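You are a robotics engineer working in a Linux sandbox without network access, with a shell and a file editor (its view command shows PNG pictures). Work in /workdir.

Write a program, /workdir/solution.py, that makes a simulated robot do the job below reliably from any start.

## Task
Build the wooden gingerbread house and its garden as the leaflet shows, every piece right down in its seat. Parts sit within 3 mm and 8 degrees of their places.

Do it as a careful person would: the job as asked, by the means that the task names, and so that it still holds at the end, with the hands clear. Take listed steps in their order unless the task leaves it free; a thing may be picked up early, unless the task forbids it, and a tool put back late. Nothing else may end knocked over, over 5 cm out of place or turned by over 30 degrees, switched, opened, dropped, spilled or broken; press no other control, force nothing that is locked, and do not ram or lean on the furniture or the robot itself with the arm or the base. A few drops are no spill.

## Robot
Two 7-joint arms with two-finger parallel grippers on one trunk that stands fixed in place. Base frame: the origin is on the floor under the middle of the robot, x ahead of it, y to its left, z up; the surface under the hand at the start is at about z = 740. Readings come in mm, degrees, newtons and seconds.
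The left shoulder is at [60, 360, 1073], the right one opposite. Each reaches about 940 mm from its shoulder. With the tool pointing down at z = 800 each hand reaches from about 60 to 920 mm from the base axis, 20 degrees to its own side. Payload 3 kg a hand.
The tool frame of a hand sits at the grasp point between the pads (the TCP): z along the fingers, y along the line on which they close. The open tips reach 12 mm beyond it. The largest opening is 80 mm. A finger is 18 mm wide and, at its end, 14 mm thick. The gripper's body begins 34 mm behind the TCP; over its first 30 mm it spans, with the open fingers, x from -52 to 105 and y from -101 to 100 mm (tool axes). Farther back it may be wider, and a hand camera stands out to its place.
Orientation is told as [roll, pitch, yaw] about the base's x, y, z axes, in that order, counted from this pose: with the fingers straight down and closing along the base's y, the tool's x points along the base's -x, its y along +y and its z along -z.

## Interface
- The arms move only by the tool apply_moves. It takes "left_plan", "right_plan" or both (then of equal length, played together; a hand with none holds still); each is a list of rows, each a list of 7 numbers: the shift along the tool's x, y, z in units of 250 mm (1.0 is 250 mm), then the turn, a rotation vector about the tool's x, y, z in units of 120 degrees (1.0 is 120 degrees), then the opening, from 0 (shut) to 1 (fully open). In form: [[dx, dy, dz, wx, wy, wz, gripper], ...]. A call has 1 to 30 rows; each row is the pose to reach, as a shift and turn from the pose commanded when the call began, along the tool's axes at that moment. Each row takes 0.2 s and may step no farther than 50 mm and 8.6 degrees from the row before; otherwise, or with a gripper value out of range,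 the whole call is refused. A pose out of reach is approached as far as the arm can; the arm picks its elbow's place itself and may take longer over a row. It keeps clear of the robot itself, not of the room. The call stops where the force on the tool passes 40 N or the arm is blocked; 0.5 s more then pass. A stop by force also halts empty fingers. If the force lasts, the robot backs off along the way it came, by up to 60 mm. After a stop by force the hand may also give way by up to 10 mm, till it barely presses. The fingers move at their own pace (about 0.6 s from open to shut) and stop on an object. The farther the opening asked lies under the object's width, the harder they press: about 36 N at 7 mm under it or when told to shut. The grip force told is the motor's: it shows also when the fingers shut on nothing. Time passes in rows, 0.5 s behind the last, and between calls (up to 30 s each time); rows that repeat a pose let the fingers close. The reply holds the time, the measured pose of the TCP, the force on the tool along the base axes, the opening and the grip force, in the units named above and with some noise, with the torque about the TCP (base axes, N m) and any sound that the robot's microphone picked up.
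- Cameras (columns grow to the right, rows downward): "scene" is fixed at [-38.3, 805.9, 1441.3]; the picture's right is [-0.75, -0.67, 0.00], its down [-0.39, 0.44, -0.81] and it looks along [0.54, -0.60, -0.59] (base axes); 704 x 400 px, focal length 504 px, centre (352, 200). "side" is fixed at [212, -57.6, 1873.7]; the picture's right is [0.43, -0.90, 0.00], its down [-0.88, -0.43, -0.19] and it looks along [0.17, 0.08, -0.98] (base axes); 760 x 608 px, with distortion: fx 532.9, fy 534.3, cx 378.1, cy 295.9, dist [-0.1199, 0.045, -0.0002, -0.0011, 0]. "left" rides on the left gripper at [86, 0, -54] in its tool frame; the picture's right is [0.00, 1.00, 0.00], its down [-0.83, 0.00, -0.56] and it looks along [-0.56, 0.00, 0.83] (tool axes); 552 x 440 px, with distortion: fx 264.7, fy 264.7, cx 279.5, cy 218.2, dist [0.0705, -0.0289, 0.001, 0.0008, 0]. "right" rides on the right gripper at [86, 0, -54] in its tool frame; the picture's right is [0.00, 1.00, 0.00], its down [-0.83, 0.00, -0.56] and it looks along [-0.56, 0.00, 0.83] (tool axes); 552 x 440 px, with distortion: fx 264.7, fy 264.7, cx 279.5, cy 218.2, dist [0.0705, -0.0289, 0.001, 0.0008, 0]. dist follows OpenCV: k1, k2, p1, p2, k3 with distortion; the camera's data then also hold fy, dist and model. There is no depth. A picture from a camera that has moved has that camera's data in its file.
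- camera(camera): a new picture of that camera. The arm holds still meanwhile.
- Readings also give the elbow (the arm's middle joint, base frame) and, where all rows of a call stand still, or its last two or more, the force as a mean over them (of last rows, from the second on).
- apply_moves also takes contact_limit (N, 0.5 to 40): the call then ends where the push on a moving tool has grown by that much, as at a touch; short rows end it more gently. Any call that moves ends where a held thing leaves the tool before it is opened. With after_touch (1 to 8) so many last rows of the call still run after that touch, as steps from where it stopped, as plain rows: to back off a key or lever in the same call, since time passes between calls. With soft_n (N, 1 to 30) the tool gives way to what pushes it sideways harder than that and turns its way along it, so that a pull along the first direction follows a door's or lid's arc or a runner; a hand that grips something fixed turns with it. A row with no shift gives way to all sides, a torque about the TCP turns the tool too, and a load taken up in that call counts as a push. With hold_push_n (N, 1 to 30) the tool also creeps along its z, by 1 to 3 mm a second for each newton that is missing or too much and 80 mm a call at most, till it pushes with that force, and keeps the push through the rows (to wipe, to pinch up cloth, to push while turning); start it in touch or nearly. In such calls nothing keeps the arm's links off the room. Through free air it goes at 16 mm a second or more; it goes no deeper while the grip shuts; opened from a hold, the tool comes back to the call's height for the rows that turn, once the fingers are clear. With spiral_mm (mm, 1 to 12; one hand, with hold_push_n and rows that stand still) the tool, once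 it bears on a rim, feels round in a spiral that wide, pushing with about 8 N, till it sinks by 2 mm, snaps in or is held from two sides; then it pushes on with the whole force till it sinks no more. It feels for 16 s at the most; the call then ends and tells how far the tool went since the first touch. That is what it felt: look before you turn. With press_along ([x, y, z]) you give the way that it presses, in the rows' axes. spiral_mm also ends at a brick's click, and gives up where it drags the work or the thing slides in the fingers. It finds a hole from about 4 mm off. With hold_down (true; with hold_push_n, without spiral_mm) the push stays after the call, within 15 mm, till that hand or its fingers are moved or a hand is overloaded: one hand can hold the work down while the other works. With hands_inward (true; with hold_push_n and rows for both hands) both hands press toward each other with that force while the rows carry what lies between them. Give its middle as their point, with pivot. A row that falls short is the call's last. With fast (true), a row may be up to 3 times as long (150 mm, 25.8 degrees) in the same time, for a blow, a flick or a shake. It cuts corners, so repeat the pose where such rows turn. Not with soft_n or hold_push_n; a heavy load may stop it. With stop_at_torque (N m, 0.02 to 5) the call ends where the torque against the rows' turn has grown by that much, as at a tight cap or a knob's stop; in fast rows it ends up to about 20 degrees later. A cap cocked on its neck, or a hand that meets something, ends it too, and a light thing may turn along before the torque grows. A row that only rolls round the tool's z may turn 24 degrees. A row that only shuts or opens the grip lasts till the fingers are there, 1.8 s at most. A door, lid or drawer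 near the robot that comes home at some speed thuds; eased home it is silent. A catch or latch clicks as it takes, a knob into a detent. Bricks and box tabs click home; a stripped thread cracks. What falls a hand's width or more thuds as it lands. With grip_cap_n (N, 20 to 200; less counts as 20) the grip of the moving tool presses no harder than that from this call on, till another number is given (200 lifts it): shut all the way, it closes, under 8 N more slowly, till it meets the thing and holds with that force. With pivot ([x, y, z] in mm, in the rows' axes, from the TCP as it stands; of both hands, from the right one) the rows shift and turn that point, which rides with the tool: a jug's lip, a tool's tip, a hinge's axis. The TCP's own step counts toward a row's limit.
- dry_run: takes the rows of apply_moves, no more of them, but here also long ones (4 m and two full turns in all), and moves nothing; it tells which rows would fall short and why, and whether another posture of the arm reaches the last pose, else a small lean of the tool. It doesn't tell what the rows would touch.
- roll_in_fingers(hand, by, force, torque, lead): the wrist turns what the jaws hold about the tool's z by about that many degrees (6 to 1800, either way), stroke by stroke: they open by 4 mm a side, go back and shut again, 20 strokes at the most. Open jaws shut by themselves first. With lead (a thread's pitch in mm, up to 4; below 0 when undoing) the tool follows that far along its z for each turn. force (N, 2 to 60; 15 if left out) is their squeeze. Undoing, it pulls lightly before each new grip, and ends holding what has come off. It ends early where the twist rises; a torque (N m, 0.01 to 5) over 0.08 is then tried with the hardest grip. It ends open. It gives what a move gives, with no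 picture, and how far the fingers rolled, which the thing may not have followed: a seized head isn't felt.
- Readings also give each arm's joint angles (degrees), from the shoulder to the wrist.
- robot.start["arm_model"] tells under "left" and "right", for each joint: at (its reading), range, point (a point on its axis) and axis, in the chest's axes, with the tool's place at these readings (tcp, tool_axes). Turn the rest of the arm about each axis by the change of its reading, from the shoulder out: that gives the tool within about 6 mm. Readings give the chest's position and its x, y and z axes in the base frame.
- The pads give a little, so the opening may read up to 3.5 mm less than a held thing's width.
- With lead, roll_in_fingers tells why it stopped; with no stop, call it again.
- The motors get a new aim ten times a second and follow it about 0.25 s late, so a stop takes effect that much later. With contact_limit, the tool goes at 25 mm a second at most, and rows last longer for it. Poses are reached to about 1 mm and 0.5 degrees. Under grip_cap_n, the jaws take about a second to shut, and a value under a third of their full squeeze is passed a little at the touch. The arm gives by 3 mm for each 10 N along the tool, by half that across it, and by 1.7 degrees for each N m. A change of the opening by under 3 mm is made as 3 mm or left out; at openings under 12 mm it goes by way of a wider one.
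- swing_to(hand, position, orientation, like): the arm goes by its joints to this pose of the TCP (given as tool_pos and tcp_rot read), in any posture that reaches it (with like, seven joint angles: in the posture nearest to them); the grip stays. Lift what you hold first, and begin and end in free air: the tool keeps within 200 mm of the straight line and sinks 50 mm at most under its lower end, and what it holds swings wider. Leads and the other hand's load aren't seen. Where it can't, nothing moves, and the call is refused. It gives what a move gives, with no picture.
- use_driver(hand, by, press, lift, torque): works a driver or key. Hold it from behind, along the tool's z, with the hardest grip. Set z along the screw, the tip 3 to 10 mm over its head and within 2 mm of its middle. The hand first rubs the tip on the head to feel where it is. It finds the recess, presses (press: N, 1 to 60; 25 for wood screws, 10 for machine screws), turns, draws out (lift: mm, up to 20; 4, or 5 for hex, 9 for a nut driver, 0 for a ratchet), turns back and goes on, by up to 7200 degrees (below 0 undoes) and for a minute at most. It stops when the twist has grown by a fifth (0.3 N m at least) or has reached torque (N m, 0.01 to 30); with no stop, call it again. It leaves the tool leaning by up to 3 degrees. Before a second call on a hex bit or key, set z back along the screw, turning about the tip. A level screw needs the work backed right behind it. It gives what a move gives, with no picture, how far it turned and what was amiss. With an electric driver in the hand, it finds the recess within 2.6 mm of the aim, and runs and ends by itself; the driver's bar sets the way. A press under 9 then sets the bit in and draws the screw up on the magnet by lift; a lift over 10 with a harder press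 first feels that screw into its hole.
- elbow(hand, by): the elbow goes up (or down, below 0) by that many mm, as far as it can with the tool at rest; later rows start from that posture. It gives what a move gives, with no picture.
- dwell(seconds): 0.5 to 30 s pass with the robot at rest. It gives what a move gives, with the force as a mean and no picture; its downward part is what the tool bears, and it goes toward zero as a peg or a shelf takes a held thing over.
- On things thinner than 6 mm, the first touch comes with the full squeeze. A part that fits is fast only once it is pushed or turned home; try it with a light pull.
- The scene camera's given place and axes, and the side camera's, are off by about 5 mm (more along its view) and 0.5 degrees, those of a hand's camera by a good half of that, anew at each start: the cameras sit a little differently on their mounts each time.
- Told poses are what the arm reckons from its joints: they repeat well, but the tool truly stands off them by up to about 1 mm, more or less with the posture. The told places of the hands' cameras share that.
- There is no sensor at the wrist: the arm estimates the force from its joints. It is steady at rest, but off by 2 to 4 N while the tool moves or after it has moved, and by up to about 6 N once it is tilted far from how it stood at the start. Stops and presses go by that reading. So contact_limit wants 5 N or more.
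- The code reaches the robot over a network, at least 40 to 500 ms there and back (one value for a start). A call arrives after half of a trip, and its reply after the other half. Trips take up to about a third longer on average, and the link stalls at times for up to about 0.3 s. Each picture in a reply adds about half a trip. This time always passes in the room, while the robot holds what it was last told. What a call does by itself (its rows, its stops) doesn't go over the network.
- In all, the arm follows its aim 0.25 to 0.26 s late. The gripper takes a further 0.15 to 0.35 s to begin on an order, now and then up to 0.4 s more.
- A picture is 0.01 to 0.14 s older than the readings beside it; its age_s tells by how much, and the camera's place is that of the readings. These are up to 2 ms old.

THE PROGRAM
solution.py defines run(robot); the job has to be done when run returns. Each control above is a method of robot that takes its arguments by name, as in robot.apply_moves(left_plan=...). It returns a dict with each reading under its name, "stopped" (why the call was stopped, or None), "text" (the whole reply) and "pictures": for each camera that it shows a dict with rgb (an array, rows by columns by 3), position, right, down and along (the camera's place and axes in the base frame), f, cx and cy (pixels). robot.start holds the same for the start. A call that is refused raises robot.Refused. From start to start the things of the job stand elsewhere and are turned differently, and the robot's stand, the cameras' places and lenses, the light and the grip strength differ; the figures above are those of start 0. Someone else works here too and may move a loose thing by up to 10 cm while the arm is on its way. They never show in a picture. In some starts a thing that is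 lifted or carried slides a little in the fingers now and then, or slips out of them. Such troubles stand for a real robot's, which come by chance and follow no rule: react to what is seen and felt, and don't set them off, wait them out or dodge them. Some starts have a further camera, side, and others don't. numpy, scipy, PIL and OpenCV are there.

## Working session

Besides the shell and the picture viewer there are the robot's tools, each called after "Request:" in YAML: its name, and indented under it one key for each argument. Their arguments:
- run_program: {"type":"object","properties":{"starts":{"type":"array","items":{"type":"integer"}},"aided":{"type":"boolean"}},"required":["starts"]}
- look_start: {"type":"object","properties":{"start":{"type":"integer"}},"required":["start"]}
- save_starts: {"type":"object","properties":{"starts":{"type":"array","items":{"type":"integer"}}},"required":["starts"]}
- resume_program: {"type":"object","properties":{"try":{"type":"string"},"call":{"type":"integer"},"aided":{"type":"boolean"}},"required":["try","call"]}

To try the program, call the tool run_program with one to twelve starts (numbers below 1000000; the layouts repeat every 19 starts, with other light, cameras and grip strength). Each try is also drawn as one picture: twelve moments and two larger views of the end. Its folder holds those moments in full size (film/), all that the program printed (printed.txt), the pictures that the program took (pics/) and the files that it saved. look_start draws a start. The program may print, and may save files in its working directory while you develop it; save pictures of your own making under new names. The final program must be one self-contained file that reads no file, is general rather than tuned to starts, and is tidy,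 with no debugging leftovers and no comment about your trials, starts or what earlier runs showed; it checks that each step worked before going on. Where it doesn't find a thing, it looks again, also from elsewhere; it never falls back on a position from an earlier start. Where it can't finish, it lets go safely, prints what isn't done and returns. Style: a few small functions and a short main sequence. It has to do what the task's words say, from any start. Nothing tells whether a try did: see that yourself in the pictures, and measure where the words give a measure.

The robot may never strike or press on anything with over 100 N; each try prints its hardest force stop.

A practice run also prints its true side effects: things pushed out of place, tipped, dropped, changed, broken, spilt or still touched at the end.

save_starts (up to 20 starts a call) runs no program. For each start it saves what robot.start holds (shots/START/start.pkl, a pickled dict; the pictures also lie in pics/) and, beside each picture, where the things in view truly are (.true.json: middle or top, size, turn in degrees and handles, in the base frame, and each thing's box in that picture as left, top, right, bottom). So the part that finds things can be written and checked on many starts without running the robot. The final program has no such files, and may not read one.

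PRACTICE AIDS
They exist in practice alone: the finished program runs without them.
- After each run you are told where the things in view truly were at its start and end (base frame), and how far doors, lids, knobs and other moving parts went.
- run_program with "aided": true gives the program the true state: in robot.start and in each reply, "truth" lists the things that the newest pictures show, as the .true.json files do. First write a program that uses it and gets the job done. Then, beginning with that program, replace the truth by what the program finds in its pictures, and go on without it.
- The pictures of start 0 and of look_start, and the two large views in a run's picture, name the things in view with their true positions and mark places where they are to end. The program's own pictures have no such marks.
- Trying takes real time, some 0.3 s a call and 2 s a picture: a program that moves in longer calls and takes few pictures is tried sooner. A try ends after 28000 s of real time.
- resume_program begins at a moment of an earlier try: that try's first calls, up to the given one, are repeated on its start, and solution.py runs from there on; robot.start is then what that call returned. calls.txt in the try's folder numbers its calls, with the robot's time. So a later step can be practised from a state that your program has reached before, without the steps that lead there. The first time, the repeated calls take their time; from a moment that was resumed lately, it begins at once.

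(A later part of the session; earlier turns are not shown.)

Request:
run_program:
  starts: [58,59,60,61]
  aided: false

```text
start 58: the program ran to its end; ended at 2762 s after 1784 calls; force stops 10, the hardest at 46 N; side effects: none; picture: runs/040_start58/film.png
truly, at the start (base frame, mm): snowy base board middle [673.0, 49.0, 749.0], turned -179.0 degrees; grooved corner post middle [603.0, -188.0, 787.0], turned -94.0 degrees; grooved corner post middle [600.0, -247.0, 787.0], turned -94.0 degrees; grooved corner post middle [596.0, -307.0, 787.0], turned -94.0 degrees; grooved corner post middle [592.0, -367.0, 787.0], turned -94.0 degrees; window wall middle [621.0, 364.0, 788.0], turned -107.0 degrees; window wall middle [668.0, 350.0, 788.0], turned -107.0 degrees; door gable middle [716.0, 335.0, 809.0], turned -107.0 degrees; door gable middle [764.0, 321.0, 809.0], turned -107.0 degrees; white ridge beam middle [471.0, 16.0, 753.0], turned -178.0 degrees; roof panel middle [469.0, 281.0, 756.0], turned -156.0 degrees; roof panel middle [486.0, 442.0, 756.0], turned 160.0 degrees; red chimney middle [428.0, -23.0, 763.0], turned 139.0 degrees; wooden lollipop middle [671.0, -232.0, 791.0], turned -94.0 degrees; wooden lollipop middle [665.0, -332.0, 791.0], turned -94.0 degrees; wooden gumdrop middle [430.0, 143.0, 756.0], turned 87.0 degrees
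truly, at the end (base frame, mm): snowy base board middle [673.0, 49.0, 749.0], turned -179.0 degrees; grooved corner post middle [730.0, -30.0, 787.0], turned -178.0 degrees; grooved corner post middle [620.0, -33.0, 787.0], turned -179.0 degrees; grooved corner post middle [728.0, 60.0, 787.0], turned 91.0 degrees; grooved corner post middle [618.0, 58.0, 787.0], turned 91.0 degrees; door gable middle [674.0, -31.0, 822.0], turned -179.0 degrees; door gable middle [673.0, 59.0, 822.0], turned -179.0 degrees; white ridge beam middle [674.0, 14.0, 883.0], turned -179.0 degrees; roof panel middle [723.0, 15.0, 869.0], turned 1.0 degrees; roof panel middle [624.0, 14.0, 869.0], turned 1.0 degrees; red chimney middle [674.0, 14.0, 908.0], turned -89.0 degrees; wooden lollipop middle [469.0, -265.0, 791.0], turned -94.0 degrees; wooden lollipop middle [778.0, 96.0, 791.0], turned 1.0 degrees; wooden gumdrop middle [430.0, 143.0, 756.0], turned 87.0 degrees; wooden gumdrop middle [861.0, -261.0, 756.0], turned 71.0 degrees; wooden gumdrop middle [526.0, -88.0, 756.0], turned 146.0 degrees
Trouble: the roof slipped out of the fingers.
Trouble: the lollipop slipped out of the fingers.
Trouble: a lollipop is not to be found.
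Trouble: the lollipop does not go in.
Trouble: the lollipop does not go in.
Trouble: the lollipop does not go in.
Trouble: the lollipop does not go in.
Trouble: the lollipop did not stay in its place.
Trouble: a lollipop is not to be found.
Trouble: a lollipop is not to be found.
Trouble: a lollipop is not to be found.
Trouble: a lollipop is not to be found.
Not done. Still to be seated: lollipop, gumdrop, gumdrop, gumdrop, gumdrop, fence, fence.

start 59: the program ran to its end; ended at 1185 s after 841 calls; force stops 0; side effects: none; picture: runs/040_start59/film.png
truly, at the start (base frame, mm): snowy base board middle [578.0, 30.0, 749.0], turned -90.0 degrees; grooved corner post middle [600.0, -203.0, 787.0], turned -90.0 degrees; grooved corner post middle [600.0, -263.0, 787.0], turned -90.0 degrees; grooved corner post middle [599.0, -323.0, 787.0], turned -90.0 degrees; grooved corner post middle [599.0, -383.0, 787.0], turned -90.0 degrees; window wall middle [576.0, 315.0, 788.0], turned -94.0 degrees; window wall middle [626.0, 311.0, 788.0], turned -94.0 degrees; door gable middle [676.0, 308.0, 809.0], turned -94.0 degrees; door gable middle [726.0, 305.0, 809.0], turned -94.0 degrees; white ridge beam middle [412.0, 60.0, 753.0], turned 161.0 degrees; roof panel middle [419.0, 251.0, 756.0], turned -4.0 degrees; roof panel middle [473.0, 426.0, 756.0], turned 14.0 degrees; red chimney middle [391.0, -356.0, 763.0], turned -127.0 degrees; wooden lollipop middle [670.0, -244.0, 791.0], turned -90.0 degrees; wooden lollipop middle [669.0, -344.0, 791.0], turned -90.0 degrees; wooden gumdrop middle [559.0, -138.0, 756.0], turned 45.0 degrees
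truly, at the end (base frame, mm): snowy base board middle [578.0, 30.0, 749.0], turned -90.0 degrees; grooved corner post middle [658.0, 86.0, 787.0], turned -180.0 degrees; grooved corner post middle [658.0, -24.0, 787.0], turned 90.0 degrees; grooved corner post middle [568.0, 85.0, 787.0], turned 89.0 degrees; grooved corner post middle [568.0, -25.0, 787.0], turned 91.0 degrees; window wall middle [613.0, 86.0, 801.0], turned 0.0 degrees; window wall middle [613.0, -24.0, 801.0], turned 0.0 degrees; door gable middle [658.0, 31.0, 822.0], turned -90.0 degrees; door gable middle [567.0, 30.0, 822.0], turned 90.0 degrees; white ridge beam middle [614.0, 31.0, 883.0], turned -89.0 degrees; roof panel middle [613.0, -19.0, 868.0], turned 90.0 degrees; roof panel middle [612.0, 80.0, 868.0], turned -90.0 degrees; red chimney middle [613.0, 30.0, 908.0], turned 90.0 degrees; wooden lollipop middle [533.0, 136.0, 791.0], turned 90.0 degrees; wooden lollipop middle [533.0, -76.0, 791.0], turned -90.0 degrees; wooden gumdrop middle [531.0, 3.0, 762.0], turned -11.0 degrees
The house and its garden are built.

start 60: the program ran to its end; ended at 1454 s after 812 calls; force stops 0; side effects: none; picture: runs/040_start60/film.png
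truly, at the start (base frame, mm): snowy base board middle [628.0, -70.0, 749.0], turned -90.0 degrees; grooved corner post middle [662.0, -276.0, 787.0], turned -90.0 degrees; grooved corner post middle [662.0, -336.0, 787.0], turned -90.0 degrees; grooved corner post middle [663.0, -396.0, 787.0], turned -90.0 degrees; grooved corner post middle [663.0, -456.0, 787.0], turned -90.0 degrees; window wall middle [598.0, 261.0, 788.0], turned -104.0 degrees; window wall middle [647.0, 249.0, 788.0], turned -104.0 degrees; door gable middle [695.0, 237.0, 809.0], turned -104.0 degrees; door gable middle [744.0, 225.0, 809.0], turned -104.0 degrees; white ridge beam middle [455.0, -23.0, 753.0], turned 158.0 degrees; roof panel middle [490.0, 138.0, 756.0], turned -2.0 degrees; roof panel middle [472.0, 301.0, 756.0], turned 108.0 degrees; red chimney middle [747.0, -522.0, 751.0], turned 55.0 degrees; wooden lollipop middle [732.0, -316.0, 791.0], turned -90.0 degrees; wooden lollipop middle [733.0, -416.0, 791.0], turned -90.0 degrees; wooden gumdrop middle [621.0, -229.0, 756.0], turned -62.0 degrees
truly, at the end (base frame, mm): snowy base board middle [628.0, -70.0, 749.0], turned -90.0 degrees; grooved corner post middle [708.0, -15.0, 787.0], turned -89.0 degrees; grooved corner post middle [708.0, -125.0, 787.0], turned 180.0 degrees; grooved corner post middle [618.0, -15.0, 787.0], turned -180.0 degrees; grooved corner post middle [618.0, -125.0, 787.0], turned -90.0 degrees; window wall middle [663.0, -125.0, 801.0], turned 0.0 degrees; door gable middle [709.0, -71.0, 822.0], turned -90.0 degrees; door gable middle [617.0, -70.0, 822.0], turned -90.0 degrees; white ridge beam middle [662.0, -70.0, 884.0], turned -90.0 degrees; roof panel middle [663.0, -21.0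, 868.0], turned -90.0 degrees; roof panel middle [662.0, -120.0, 869.0], turned -90.0 degrees; red chimney middle [663.0, -70.0, 908.0], turned 179.0 degrees; wooden lollipop middle [583.0, 36.0, 791.0], turned -90.0 degrees; wooden lollipop middle [583.0, -176.0, 791.0], turned 90.0 degrees; wooden gumdrop middle [545.0, -43.0, 762.0], turned -128.0 degrees; wooden gumdrop middle [581.0, -97.0, 762.0], turned 103.0 degrees
The house and its garden are built.

start 61: the program ran to its end; ended at 1187 s after 795 calls; force stops 0; side effects: none; picture: runs/040_start61/film.png
truly, at the start (base frame, mm): snowy base board middle [643.0, 85.0, 749.0], turned -88.0 degrees; grooved corner post middle [672.0, -112.0, 787.0], turned -96.0 degrees; grooved corner post middle [666.0, -172.0, 787.0], turned -96.0 degrees; grooved corner post middle [660.0, -232.0, 787.0], turned -96.0 degrees; grooved corner post middle [654.0, -291.0, 787.0], turned -96.0 degrees; window wall middle [628.0, 369.0, 788.0], turned -87.0 degrees; window wall middle [678.0, 372.0, 788.0], turned -87.0 degrees; door gable middle [728.0, 374.0, 809.0], turned -87.0 degrees; door gable middle [778.0, 377.0, 809.0], turned -87.0 degrees; white ridge beam middle [477.0, 117.0, 753.0], turned -161.0 degrees; roof panel middle [485.0, 338.0, 756.0], turned -15.0 degrees; roof panel middle [508.0, 482.0, 756.0], turned 70.0 degrees; red chimney middle [548.0, -375.0, 763.0], turned 112.0 degrees; wooden lollipop middle [738.0, -159.0, 791.0], turned -96.0 degrees; wooden lollipop middle [728.0, -259.0, 791.0], turned -96.0 degrees; wooden gumdrop middle [628.0, -401.0, 756.0], turned -104.0 degrees
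truly, at the end (base frame, mm): snowy base board middle [643.0, 85.0, 749.0], turned -88.0 degrees; grooved corner post middle [721.0, 143.0, 787.0], turned 90.0 degrees; grooved corner post middle [725.0, 33.0, 787.0], turned -177.0 degrees; grooved corner post middle [631.0, 140.0, 787.0], turned -89.0 degrees; grooved corner post middle [634.0, 30.0, 787.0], turned -178.0 degrees; window wall middle [676.0, 141.0, 801.0], turned 2.0 degrees; window wall middle [679.0, 31.0, 801.0], turned 2.0 degrees; door gable middle [723.0, 88.0, 822.0], turned -88.0 degrees; door gable middle [632.0, 85.0, 822.0], turned -88.0 degrees; white ridge beam middle [679.0, 86.0, 883.0], turned 92.0 degrees; roof panel middle [676.0, 136.0, 868.0], turned -88.0 degrees; roof panel middle [680.0, 37.0, 868.0], turned 92.0 degrees; red chimney middle [679.0, 86.0, 908.0], turned 2.0 degrees; wooden lollipop middle [594.0, 189.0, 791.0], turned -88.0 degrees; wooden lollipop middle [601.0, -22.0, 791.0], turned -88.0 degrees; wooden gumdrop middle [560.0, 56.0, 762.0], turned 98.0 degrees
The house and its garden are built.
```

```bash
cd /workdir; cmp solution.py dev/final_a.py && echo same; ls runs | tail -8; cat runs/040_start58/printed.txt; ls runs/040_start58; cat dev/chk.py; cat dev/fin3.py | head -60
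```

```text
same
039_start52
039_start53
039_start56
039_start57
040_start58
040_start59
040_start60
040_start61
Trouble: the roof slipped out of the fingers.
Trouble: the lollipop slipped out of the fingers.
Trouble: a lollipop is not to be found.
Trouble: the lollipop does not go in.
Trouble: the lollipop does not go in.
Trouble: the lollipop does not go in.
Trouble: the lollipop does not go in.
Trouble: the lollipop did not stay in its place.
Trouble: a lollipop is not to be found.
Trouble: a lollipop is not to be found.
Trouble: a lollipop is not to be found.
Trouble: a lollipop is not to be found.
Not done. Still to be seated: lollipop, gumdrop, gumdrop, gumdrop, gumdrop, fence, fence.
calls.txt
film
film.png
pics
printed.txt
solution.py
# stdin: one line a start: name; board x y yaw; then x y z of 4 posts, 2 walls, 2 gables, beam, 2 roofs, chimney, 2 lollipops, gumdrop
from dbg import *
kinds=['post']*4+['wall']*2+['gable']*2+['beam']+['roof']*2+['chimney']+['lollipop']*2+['gumdrop']
for l in sys.stdin:
    a=l.split(); n=np.array(a[1:],float); P=n[3:].reshape(-1,3); out=[]
    for d in np.linspace(-.5,.5,11):
        B=shift(n[0],n[1],758)@turn(Z,n[2]+d)
        out.append([min(np.linalg.norm(apply(B@s,SHAPES[k].middle)-p) for s in SEATS[k]) for k,p in zip(kinds,P)])
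    e=min(out,key=lambda e:np.sum(np.square(e)[:4])+np.sum(np.square(e)[-3:])); print(a[0],np.round(e,1),'max',round(max(e),1))
# final builds: garden parts measured in the last pictures, with the cameras gauged on the finished board. args: run x y yaw ...
from dbg import *
import glob
a=sys.argv[1:]; tiles=[]
for run,x,y,yaw in zip(a[::4],a[1::4],a[2::4],a[3::4]):
    B=shift(float(x),float(y),758)@turn(Z,float(yaw)); hs={'left':H(),'right':H()}; vs={'left':[],'right':[]}
    fs=sorted([f for f in glob.glob(f'../runs/{run}/pics/*.json') if 'true' not in f],key=lambda f:int(f.split('/')[-1].split('_')[0]))
    calls=open(f'../runs/{run}/calls.txt').read()
    for f in fs[-10:]:
        side=f.split('_')[-1][:-5]; p=json.load(open(f)); p['rgb']=cv2.imread(f[:-4]+'png')[:,:,::-1]; v=View(p,hs[side])
        if np.linalg.norm(v.camera[:3,3]-B[:3,3])>250: vs[side].append(v)
    local=[(SHAPES[k],s) for k in SEATS for s in SEATS[k]]; whole=Assembly([(SHAPES['board'],pose())]+local[:14]); V=[]
    for side in vs:
        if len(vs[side])<2: continue
        calibrate(hs[side],vs[side],whole,B)
        for v in vs[side]:
            f,sh=fit(whole,B,[v],[2,2,2,.2,.2,.3]); v.tool=B@inverse(f)@v.tool; V.append(v)
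    seats=[(s,B@f) for s,f in local]; res=[]
    for i in range(14,20):
        s,f=seats[i]; g,sh=best(fit(s,shift(z=dz)@f,V,[1,1,2.5,1,1,2],others=seats[:i]+seats[i+1:]) for dz in (0,4)); t=twist(inverse(f)@g); res.append(f'{t[:3].round(1)} {np.linalg.norm(t[3:]):.0f}° {sh:.2f} |')
    print(run,len(V),*res)
    for i in (18,19):
        s,f=seats[i]; oth=seats[:i]+seats[i+1:]
        v=max(V,key=lambda v:v.shows(apply(f,s.edges[::5]),oth).mean()*(.2+abs(unit(v.camera[:3,3]-f[:3,3])@f[:3,1])))
        im=cv2.resize(overlay(v,[(s,f)],5,others=oth,pad=8),(330,260)); cv2.putText(im,run[9:],(3,20),0,.7,(0,255,255),2); tiles.append(im)
cv2.imwrite('/tmp/m.png',np.vstack([np.hstack(tiles[k:k+4]) for k in range(0,len(tiles),4)]))
```

View /workdir/runs/040_start58/film.png

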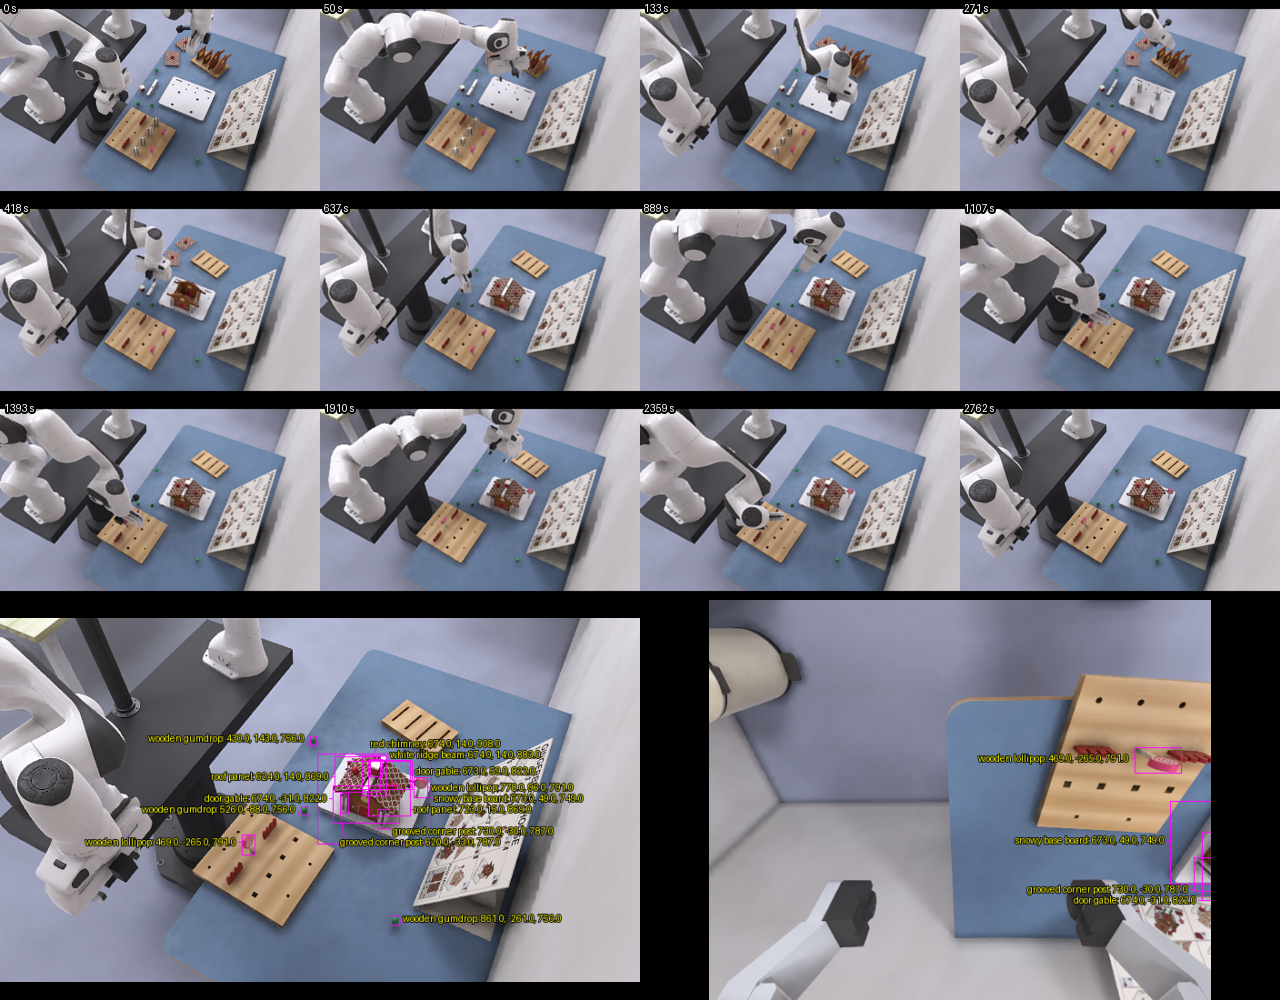

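```bash
cd /workdir; wc -l runs/040_start58/calls.txt; awk 'NR>=1' runs/040_start58/calls.txt | cut -c1-170 | sed -n '330,345p'; ls runs/040_start58/pics | wc -l; ls runs/040_start58/film; cat dev/p7_task.py
```

```text
1784 runs/040_start58/calls.txt
330 434.0 s apply_moves
331 435.8 s apply_moves
332 438.0 s apply_moves
333 439.3 s apply_moves
334 440.5 s apply_moves
335 441.6 s apply_moves
336 441.7 s camera
337 449.7 s dry_run
338 449.8 s dry_run
339 450.6 s apply_moves
340 456.3 s apply_moves
341 456.4 s dry_run
342 457.2 s apply_moves
343 457.3 s camera
344 458.6 s apply_moves
345 458.7 s camera
896
00_0s.png
01_50s.png
02_133s.png
03_271s.png
04_418s.png
05_637s.png
06_889s.png
07_1107s.png
08_1393s.png
09_1910s.png
10_2359s.png
11_2762s.png
# ---------------------------------------------------------------- moving one part

def come_to(hand, tool, way_out, wide):
    """Brings the open fingers gently round a part; tells whether they got there."""
    if not hand.move(backed(tool, 25, way_out), backed(tool, 14, way_out), step=6, contact_limit=12):
        return False
    for aside in (0, 0.7, -0.7, 1.4, -1.4) if wide else (0,):
        aim = tool @ shift(y=aside)
        if wide:
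            hand.move(backed(aim, 9, way_out), step=4, contact_limit=10)
        if hand.move(backed(aim, 4, way_out), step=3 if wide else 6, contact_limit=10):
            hand.move(aim, step=2, contact_limit=10)
        if np.linalg.norm((hand.frame - aim)[:3, 3]) < 1.8:
            return True
        hand.move(backed(hand.aim, 6, way_out), step=4)
    return False


def approach(site, hand, part, grip, way_out):
    """Looks at a part from two distances; tells False if it has moved, so that the plan no longer fits."""
    planned, views = part.frame, []
    for distance in (80, 36):
        hand.move(backed(part.frame @ grip.frame, distance, way_out), step=20)
        views.append(hand.look())
        site.locate(part, views[-1:])
        if np.abs(twist(inverse(planned) @ part.frame)).max() > 6:
            return False
    site.locate(part, views)
    return True


def is_held(part, grip, width):
    """Tells by the opening whether the fingers have closed on this part, and on nothing else."""
    if grip.play < ROUGH:
        return grip.width - 3.5 < width < grip.width + 1.5
    return 2.5 < width < (8 if part.kind in PLATES else OPEN)


def take(site, hand, part, grip, way_out):
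    """Grips a part; tells False if it had moved."""
    if not approach(site, hand, part, grip, way_out):
        return False
    tool = part.frame @ grip.frame
    if come_to(hand, tool, way_out, grip.width + SPARE > OPEN):
        hand.set_opening(0)
        note('gripped', part.kind, hand.width, twist(inverse(tool) @ hand.frame))  #D
        if is_held(part, grip, hand.width):
            error = twist(inverse(hand.frame) @ tool) * (1, 0, 1, *((0, 1, 0) if grip.play < 1 else (1, 1, 1)))
            hand.doubt, hand.pressed = 1.5 if part.carrier in site.hands else 0.3, False
            part.put(hand.frame @ untwist(error) @ inverse(grip.frame), hand)
            part.place, part.urgent, hand.load, hand.grip, hand.hold = None, False, part, grip, part.local
            return True
        hand.set_opening(grip.width + SPARE)
    site.failures.append(tool)
    part.misses += 1
    hand.move(backed(hand.aim, 25, way_out), backed(hand.aim, 80, way_out), step=10)
    raise Trouble(f'the fingers missed the {part.kind}')


def pick(site, part, leg):
    """Grips the part and lifts it clear; tells whether it is held as planned."""
    hand, way_out, depth = leg.hand, leg.start.out, part.place.depth if part.place else 0
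    part.put(part.frame @ leg.start.twin, part.carrier)
    hand.opening = min(leg.grip.width + SPARE, OPEN)
    site.travel(hand, backed(part.frame @ leg.grip.frame, 80, way_out), part.frame @ leg.grip.frame)
    if not take(site, hand, part, leg.grip, way_out):
        return False
    if not hand.slide((depth + 6) * way_out, 4, 20):
        raise Trouble(f'the {part.kind} does not come loose')
    hand.move(shift(*(20 if depth else 45) * way_out) @ hand.aim, step=10)
    if leg.grip.play < ROUGH and leg.grip not in UPRIGHT_GRIPS[part.kind]:
        check_load(site, hand, hand.look())
    return as_planned(leg)


def drag(site, part, leg):
    """Presses two fingertips lightly on a lying plate and draws it along."""
    hand, tool = leg.hand, part.frame @ leg.grip.frame
    hand.opening = leg.grip.width + SPARE
    site.travel(hand, backed(tool, 80, leg.start.out), tool)
    if not approach(site, hand, part, leg.grip, leg.start.out):
        return
    hand.move(backed(tool, 25, leg.start.out), step=10)
    hand.move(tool, shift(z=-8) @ tool, step=2, contact_limit=7)
    for target in interpolated([tool, leg.place.frame @ leg.grip.frame], 20):
        target[2, 3] = hand.aim[2, 3]
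        hand.move(target, step=2, hold_push_n=7, press_along=(-hand.frame[2, :3]).tolist())
    hand.move(shift(z=70) @ hand.aim, step=10)
    part.local = leg.place.frame
    site.locate(part, [hand.look()])


def as_planned(leg):
    error = twist(leg.hand.load.local @ leg.grip.frame)
    return np.linalg.norm(error[:3]) < 3 and np.linalg.norm(error[3:]) < 5 and leg.hand.grip.play == leg.grip.play


def check_load(site, hand, view):
    """Measures how the part lies in the fingers; the more it would have moved, the better the picture has to match."""
    part, others, before = hand.load, site.solids(hand.load), view.tool @ hand.hold
    play, doubt = hand.grip.play, hand.doubt
    axes = pinch_poses((view.tool[:3, 3], view.tool[:3, 1]), -Z)[0]
    sure, least = (0.85, 0.6) if part.kind in PLATES else (0.7, 0.36)       # a plate seen edge-on matches easily
    if max(play, doubt) < 1 and not hand.pressed:                           # left alone, a part only slides down
        sure -= 0.22

    def slid(depth, along, reaches=(2, 2, 1.5, 1.5)):
        spread = [doubt, 0.15, along, play, max(play, 1.3 * doubt), play]
        return fit(part.shape, shift(*depth * axes[:3, 2]) @ before, [view], spread, axes, others, reaches)

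    def near(guess, spread, handicap, start=None):
        frame, share = fit(part.shape, guess, [view], spread, view.tool, others, (5, 4, 3, 2, 2, 1.5, 1.5), start)
        return frame, share - handicap

    still, share = best([slid(0, doubt), slid(0, doubt, (5, 4, 3, 2, 1.5, 1.5))])
    results = [(still, share + 0.08)]
    results += [result for result in (slid(depth, 2) for depth in (-4, -1.5, 1.5, 4, 7, 10, 13, 16, 19))
                if np.linalg.norm((result[0] - still)[:3, 3]) > 1.5]
    if best(results)[1] < sure:
        shifted, turned = [5, 0.15, 5, play, play, play], [5, 0.15, 5, 2 * play, 7, 3 * play]
        starts = view.tool @ jittered(hand.hold[None], inverse(hand.hold)[:3, 3], turned, 2000)
        for start in [best(results)[0], *climb(part.shape, starts, [Evidence(view)], [0.7] * 6, 12, 4)[:4]]:
            results += [near(before, shifted, 0.06, start), near(before, turned, 0.11, start)]
        results += [near(view.tool @ turn(Y, side * angle) @ hand.hold, [2, 0.15, 2, play, 4, play], 0.11)
                    for angle in range(8, 65, 8) for side in (-1, 1)]
    frame, share = best(results)
    note('load', part.kind, twist(inverse(view.tool) @ frame @ inverse(hand.hold)), share, 'still' if frame is still else 'MOVED', results[0][1], views=[view], show=[(part.shape, frame)], others=others)  #D
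    if share < least:
        hand.grip = dataclasses.replace(hand.grip, play=ROUGH)
        return
    part.put(frame, hand)
    if frame is not still or max(play, doubt) > 1:
        hand.hold = part.local


def hand_over(site, leg):
    """Holds the part out, and takes it with the other hand."""
    giver, part, (taker, grip) = leg.hand, leg.hand.load, leg.taker
    site.travel(giver, leg.place.frame @ leg.grip.frame)
    check_load(site, giver, giver.look())
    tool, held = part.frame @ grip.frame, giver.grip
    ahead = tool @ shift(z=-130)
    if not as_planned(leg) or not taker.reaches([*sampled(route(taker, Room(site.solids()), ahead)), tool]):
        return
    taker.opening = min(grip.width + SPARE, OPEN)
    site.go(taker, ahead)
    if take(site, taker, part, grip, -tool[:3, 2]):
        giver.load = None
        giver.set_opening(held.width + SPARE)
        giver.move(giver.aim @ shift(z=-40), step=6, contact_limit=15)
        giver.move(giver.aim @ shift(z=-60), step=20)
        check_load(site, taker, taker.look())


def sight(site, hand, place, views):
    """Adds a view of the held part and the place that it goes to, and measures both."""
    views.append(hand.look())
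    check_load(site, hand, views[-1])
    site.follow(place.carrier, views[-1:])
    site.focus(place, views[-2:])
    for bearer in bearers_of(site, place):
        site.refit(bearer, views[-2:], SEATED)


def height_over(site, part, place):
    return (part.frame - seat_pose(site, place))[:3, 3] @ place.way_out


def descend(site, hand, place):
    """Lowers the held part along the place's axis till it touches something; slowly at the rim and at the bottom."""
    for level, step in ((place.depth + 3, 3), (place.depth - 6, 1.5), (4, 5), (-10, 1.5)):
        way = height_over(site, hand.load, place) - level
        if way > 2 and not hand.slide(-way * place.way_out, step, 9):
            break


def push_home(site, leg, spiral):
    """Lowers the held part, presses and feels round if it stops short; tells whether it has gone in."""
    hand, part, place = leg.hand, leg.hand.load, leg.place
    descend(site, hand, place)
    note('pushed', part.kind, height_over(site, part, place) < 1.8, twist(inverse(seat_pose(site, place) @ leg.end.twin) @ part.frame))  #D
    for options in ({}, {'spiral_mm': spiral})[:2 if spiral else 1]:
        before = height_over(site, part, place)
        if before > 1.8 + SHORT * (place in site.stores):
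            hand.press(-place.way_out, **options)
            note('felt', part.kind, twist(inverse(seat_pose(site, place) @ leg.end.twin) @ part.frame))  #D
            if 1.8 < height_over(site, part, place) < before - 2:
                descend(site, hand, place)
    if hand.grip.play > 1:
        check_load(site, hand, hand.look())
    upright = part.frame[:3, 2] @ place.frame[:3, 2] > np.cos(np.radians(5))
    return upright and height_over(site, part, place) < 0.4 * place.depth


def insert(site, leg):
    """Puts the held part right down into the place; tells False if it has slid, so that the plan no longer fits."""
    hand, part, place, views = leg.hand, leg.hand.load, leg.place, []

    def aim(height):
        return shift(*height * place.way_out) @ seat_pose(site, place) @ leg.end.twin @ inverse(part.local)

    site.travel(hand, aim(place.depth + 55), aim(0))
    with site.trying(aim(0)):
        sight(site, hand, place, views)
        for spiral in (0, 4, 4, 6):
            hand.move(aim(place.depth + 12), step=15)
            sight(site, hand, place, views)
            if not as_planned(leg):
                return False
            hand.move(aim(place.depth + 8), step=5)
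            if OFFSET and spiral < 6: hand.move(aim(place.depth + 8) @ turn(Z, (a := RANDOM.uniform(0, 360))) @ shift(x=OFFSET) @ turn(Z, -a), step=5)  #D
            if push_home(site, leg, spiral):
                if spiral and bearers_of(site, place):
                    hand.move(aim(height_over(site, part, place) + 0.5), step=1, contact_limit=9)
                return True
            hand.pressed = True
            hand.slide((place.depth + 4 - height_over(site, part, place)) * place.way_out, 5, 25)
        hand.move(aim(place.depth + 30), step=15)
        raise Trouble(f'the {part.kind} does not go in')


def lay_down(site, leg):
    """Lowers the held part onto a free spot till it touches."""
    tool = leg.place.frame @ leg.end.twin @ inverse(leg.hand.load.local)
    site.travel(leg.hand, shift(z=40) @ tool, tool)
    if leg.hand.slide((0, 0, -34), 4, 10):
        leg.hand.slide((0, 0, -10), 1.5, 7)


def let_go(site, leg):
    """Opens the fingers, backs off and checks that the part has stayed in the place."""
    hand, part, place = leg.hand, leg.hand.load, leg.place
    doubtful = not is_down(part.kind, part.frame, seat_pose(site, place))
    hand.load, part.place = None, place if place.depth else None
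    part.put(seat_pose(site, place) @ leg.end.twin, place.carrier)
    hand.set_opening(hand.grip.width + SPARE)
    tool = hand.aim
    hand.move(backed(tool, 15, place.way_out), step=5, contact_limit=15)
    hand.move(backed(tool, 25, place.way_out), backed(tool, 60, place.way_out), step=20)
    views = [hand.look()]
    if not place.depth:
        site.locate(part, views)
        return
    site.follow(place.carrier, views, part)
    share = site.refit(part, views, RAISED)
    if share < 0.68 or doubtful or not is_down(part.kind, part.frame, seat_pose(site, place)):
        views += site.circle_views(hand, part.middle, 0.75)
        site.follow(place.carrier, views, part)
        share = site.refit(part, views, RAISED, seat_pose(site, place) @ leg.end.twin)
    note('left', part.kind, share, len(views), twist(inverse(seat_pose(site, place) @ leg.end.twin) @ part.frame))  #D
    if share < 0.6 or not is_down(part.kind, part.frame, seat_pose(site, place)):
        site.lose(part)
        raise Trouble(f'the {part.kind} did not stay in its place')


def carry_out(site, part, leg):
    """Takes a part along a leg, as far as things stay as they were planned."""
    note('LEG', part.kind, leg.hand.side, round(leg.cost, 1), leg.grip.width, leg.grip.play, twist(leg.grip.frame @ DOWN), 'drag' if leg.drags else 'goal' if leg.place in site.seats else 'hand' if leg.taker else 'hole' if leg.place.depth else 'spot')  #D
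    if leg.drags:
        drag(site, part, leg)
    elif not leg.hand.load and not pick(site, part, leg):
        return
    elif leg.taker:
        hand_over(site, leg)
    elif not leg.place.depth:
        lay_down(site, leg)
        let_go(site, leg)
    elif insert(site, leg):
        let_go(site, leg)


# ---------------------------------------------------------------- the job

MOST_TRIES, MOST_TROUBLES = 16, 12      # for one seat, and in the whole job


def recover(site, trouble):
    """After trouble, notes what the hands have lost and takes them away."""
    print(f'Trouble: {trouble}.')
    site.troubles += 1
    note('TROUBLE', trouble)  #D
    for hand in site.hands:
        if hand.load and (isinstance(trouble, Slip) or hand.width < 2):
            part, hand.load = hand.load, None
            site.lose(part)
        with contextlib.suppress(Trouble):
            if hand.frame[2, 3] < 960:
                hand.slide((0, 0, 50), 10, 20)
    for hand in site.hands:
        with contextlib.suppress(Trouble):
            site.park(hand)


@contextlib.contextmanager
def recovering(site):
    try:
        yield
    except Trouble as trouble:
        recover(site, trouble)


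def candidates(site, kind):
    """The parts to be moved next: the one in hand, else any that are in the way, else those of this kind."""
    parts = [t for t in site.things if t.kind in SEATS and t.place not in site.seats]
    held = [t for t in parts if t.carrier in site.hands]
    own = sorted((t for t in parts if t.kind == kind), key=lambda t: (t.misses // 2, t.frame[2, 2] > 0.95))
    strays = [t for t in parts if t.urgent
              or not t.place and over(site.decks['board'], apply(t.frame, t.shape.cloud)).any()]
    later = [t for t in topmost(site) if own and ORDER.index(kind) < min(ORDER.index(t.kind), ORDER.index('roof'))]
    return held or later or strays or own


def topmost(site):
    """The seated parts of the last step that has been done."""
    seated = [t for t in site.things if t.place in site.seats]
    return [t for t in seated if t.kind == max((t.kind for t in seated), key=ORDER.index)]


def obstacles(site, part):
    """The parts that keep the hand from this one and can be taken away next; the house comes down in reverse order."""
    def freed_by(gone):
        return any(ways_to_pick(site, part, site.solids(part, *gone), rough) for rough in (False, True))

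    distances = {t: np.linalg.norm(t.middle - part.middle) for t in site.around(part) if t.kind in SEATS}
    others = sorted(distances, key=distances.get)
    movable = [t for t in others if t.place not in site.seats and distances[t] < 200]
    if freed_by(movable):
        return sorted(movable[:4], key=lambda t: not freed_by([t]))
    part.urgent = freed_by(others)
    return [t for t in others if t in topmost(site) and part.urgent]


def next_leg(site, seat, parts):
    """The part to move, and how: toward the seat if possible, else to a better place, else what is in its way."""
    holds = list(itertools.product(site.hands, UPRIGHT_GRIPS[seat.kind]))
    for deck in site.decks.values():
        deck.local = rested(deck.shape, deck.frame, TABLE_Z)
    for site.margin in MARGINS:
        if parts[0].kind == seat.kind and not ways_to_hold(site, seat, holds, site.solids(*parts)):
            continue
        for part in parts:
            if part.kind == seat.kind and (leg := plan(site, part, seat)):
                return part, leg
        for part in [part for part in parts if part.place not in site.stores]:
            if leg := plan_away(site, part, part.kind != seat.kind) or plan_drag(site, part):
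                return part, leg
        for part in obstacles(site, parts[0]) if site.margin < MARGINS[0] else ():
            if leg := plan_away(site, part):
                return part, leg
    if parts[0].carrier not in site.hands:
        site.lose(parts[0])
    raise Trouble(f'no grip brings the {parts[0].kind} any further')


def work_on(site, seat):
    """Does the next thing that brings a part into this seat."""
    dump_state(site)  #D
    if parts := candidates(site, seat.kind):
        carry_out(site, *next_leg(site, seat, parts))
    else:
        site.lost.append(seat)


def gets_hemmed_in(site, part):
    """Tells whether a part will be much harder to grip where it lies once the house is up."""
    house = [(seat.shape, seat.frame) for seat in site.seats if seat.kind not in ('gumdrop', 'fence')]
    staying = [(t.shape, t.frame) for t in site.around(part) if t.kind not in (*ORDER[:5], 'gumdrop')]
    later, now = (min([way.cost for way in ways_to_pick(site, part, solids).values()], default=99)
                  for solids in (staying + house, staying))
    note('ahead', part.kind, part.middle, later, now)  #D
    return later > now + 5


def clear_ahead(site):
    """Stands those small parts in the tray that would be hemmed in by the house."""
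    with recovering(site):
        site.take_stock()
    for part in [t for t in site.things if t.kind in ('chimney', 'gumdrop')]:
        for _ in range(4 if gets_hemmed_in(site, part) else 0):
            stores = [store for store in spare_holes(site, part.kind) if store.carrier is site.decks['tray']]
            if stores and part in site.things and not part.place:
                dump_state(site)  #D
                with recovering(site):
                    carry_out(site, *next_leg(site, stores[0], [part]))


def empty_seats(site):
    return [seat for seat in site.seats if not site.part_in(seat)]


def inspect(site):
    """Looks the house and the garden over from all sides."""
    board = site.decks['board']
    views = sum((site.circle_views(hand, board.middle + 50 * Z, 1.1) for hand in site.hands), [])
    site.verify(views, 0.55)


def build(site):
    """Fills the seats in their order, looks the work over, and fills again any seat that is found empty."""
    tries, inspected = collections.Counter(), False
    while site.troubles < MOST_TROUBLES:
        with recovering(site):
            site.take_stock()
            seat = next(iter(empty_seats(site)), None)
            tries[seat] += 1
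            if tries[seat] > MOST_TRIES or inspected and not seat:
                return
            inspected = False
            if seat:
                work_on(site, seat)
            else:
                inspect(site)
                inspected = True


def report(site):
    missing = [seat.kind for seat in empty_seats(site)] if site.seats else ['everything']
    print(f'Not done. Still to be seated: {", ".join(missing)}.' if missing else 'The house and its garden are built.')


def finish(site):
    """Sets down what a hand still holds, and takes both hands away."""
    for hand in site.hands:
        with contextlib.suppress(Trouble):
            if hand.load and (leg := plan_away(site, hand.load)):
                carry_out(site, hand.load, leg)
        with contextlib.suppress(Trouble):
            if hand.load:
                hand.slide((0, 0, TABLE_Z - hand.frame[2, 3]), 5, 8)
                hand.load = None
                hand.set_opening(hand.width + SPARE)
                hand.slide((0, 0, 60), 10, 20)
        with contextlib.suppress(Trouble):
            site.park(hand)


def run(robot):
    site = Site(robot)
    try:
        if load_state(site): site.survey = site.take_stock; globals()['clear_ahead'] = lambda site: 0  #D
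        site.survey()
        clear_ahead(site)
        build(site)
    except Exception as error:      # whatever ends the work, the hands still have to let go safely
        print(f'Stopped: {error}.')
        note(traceback.format_exc())  #D
    report(site)
    finish(site)
```

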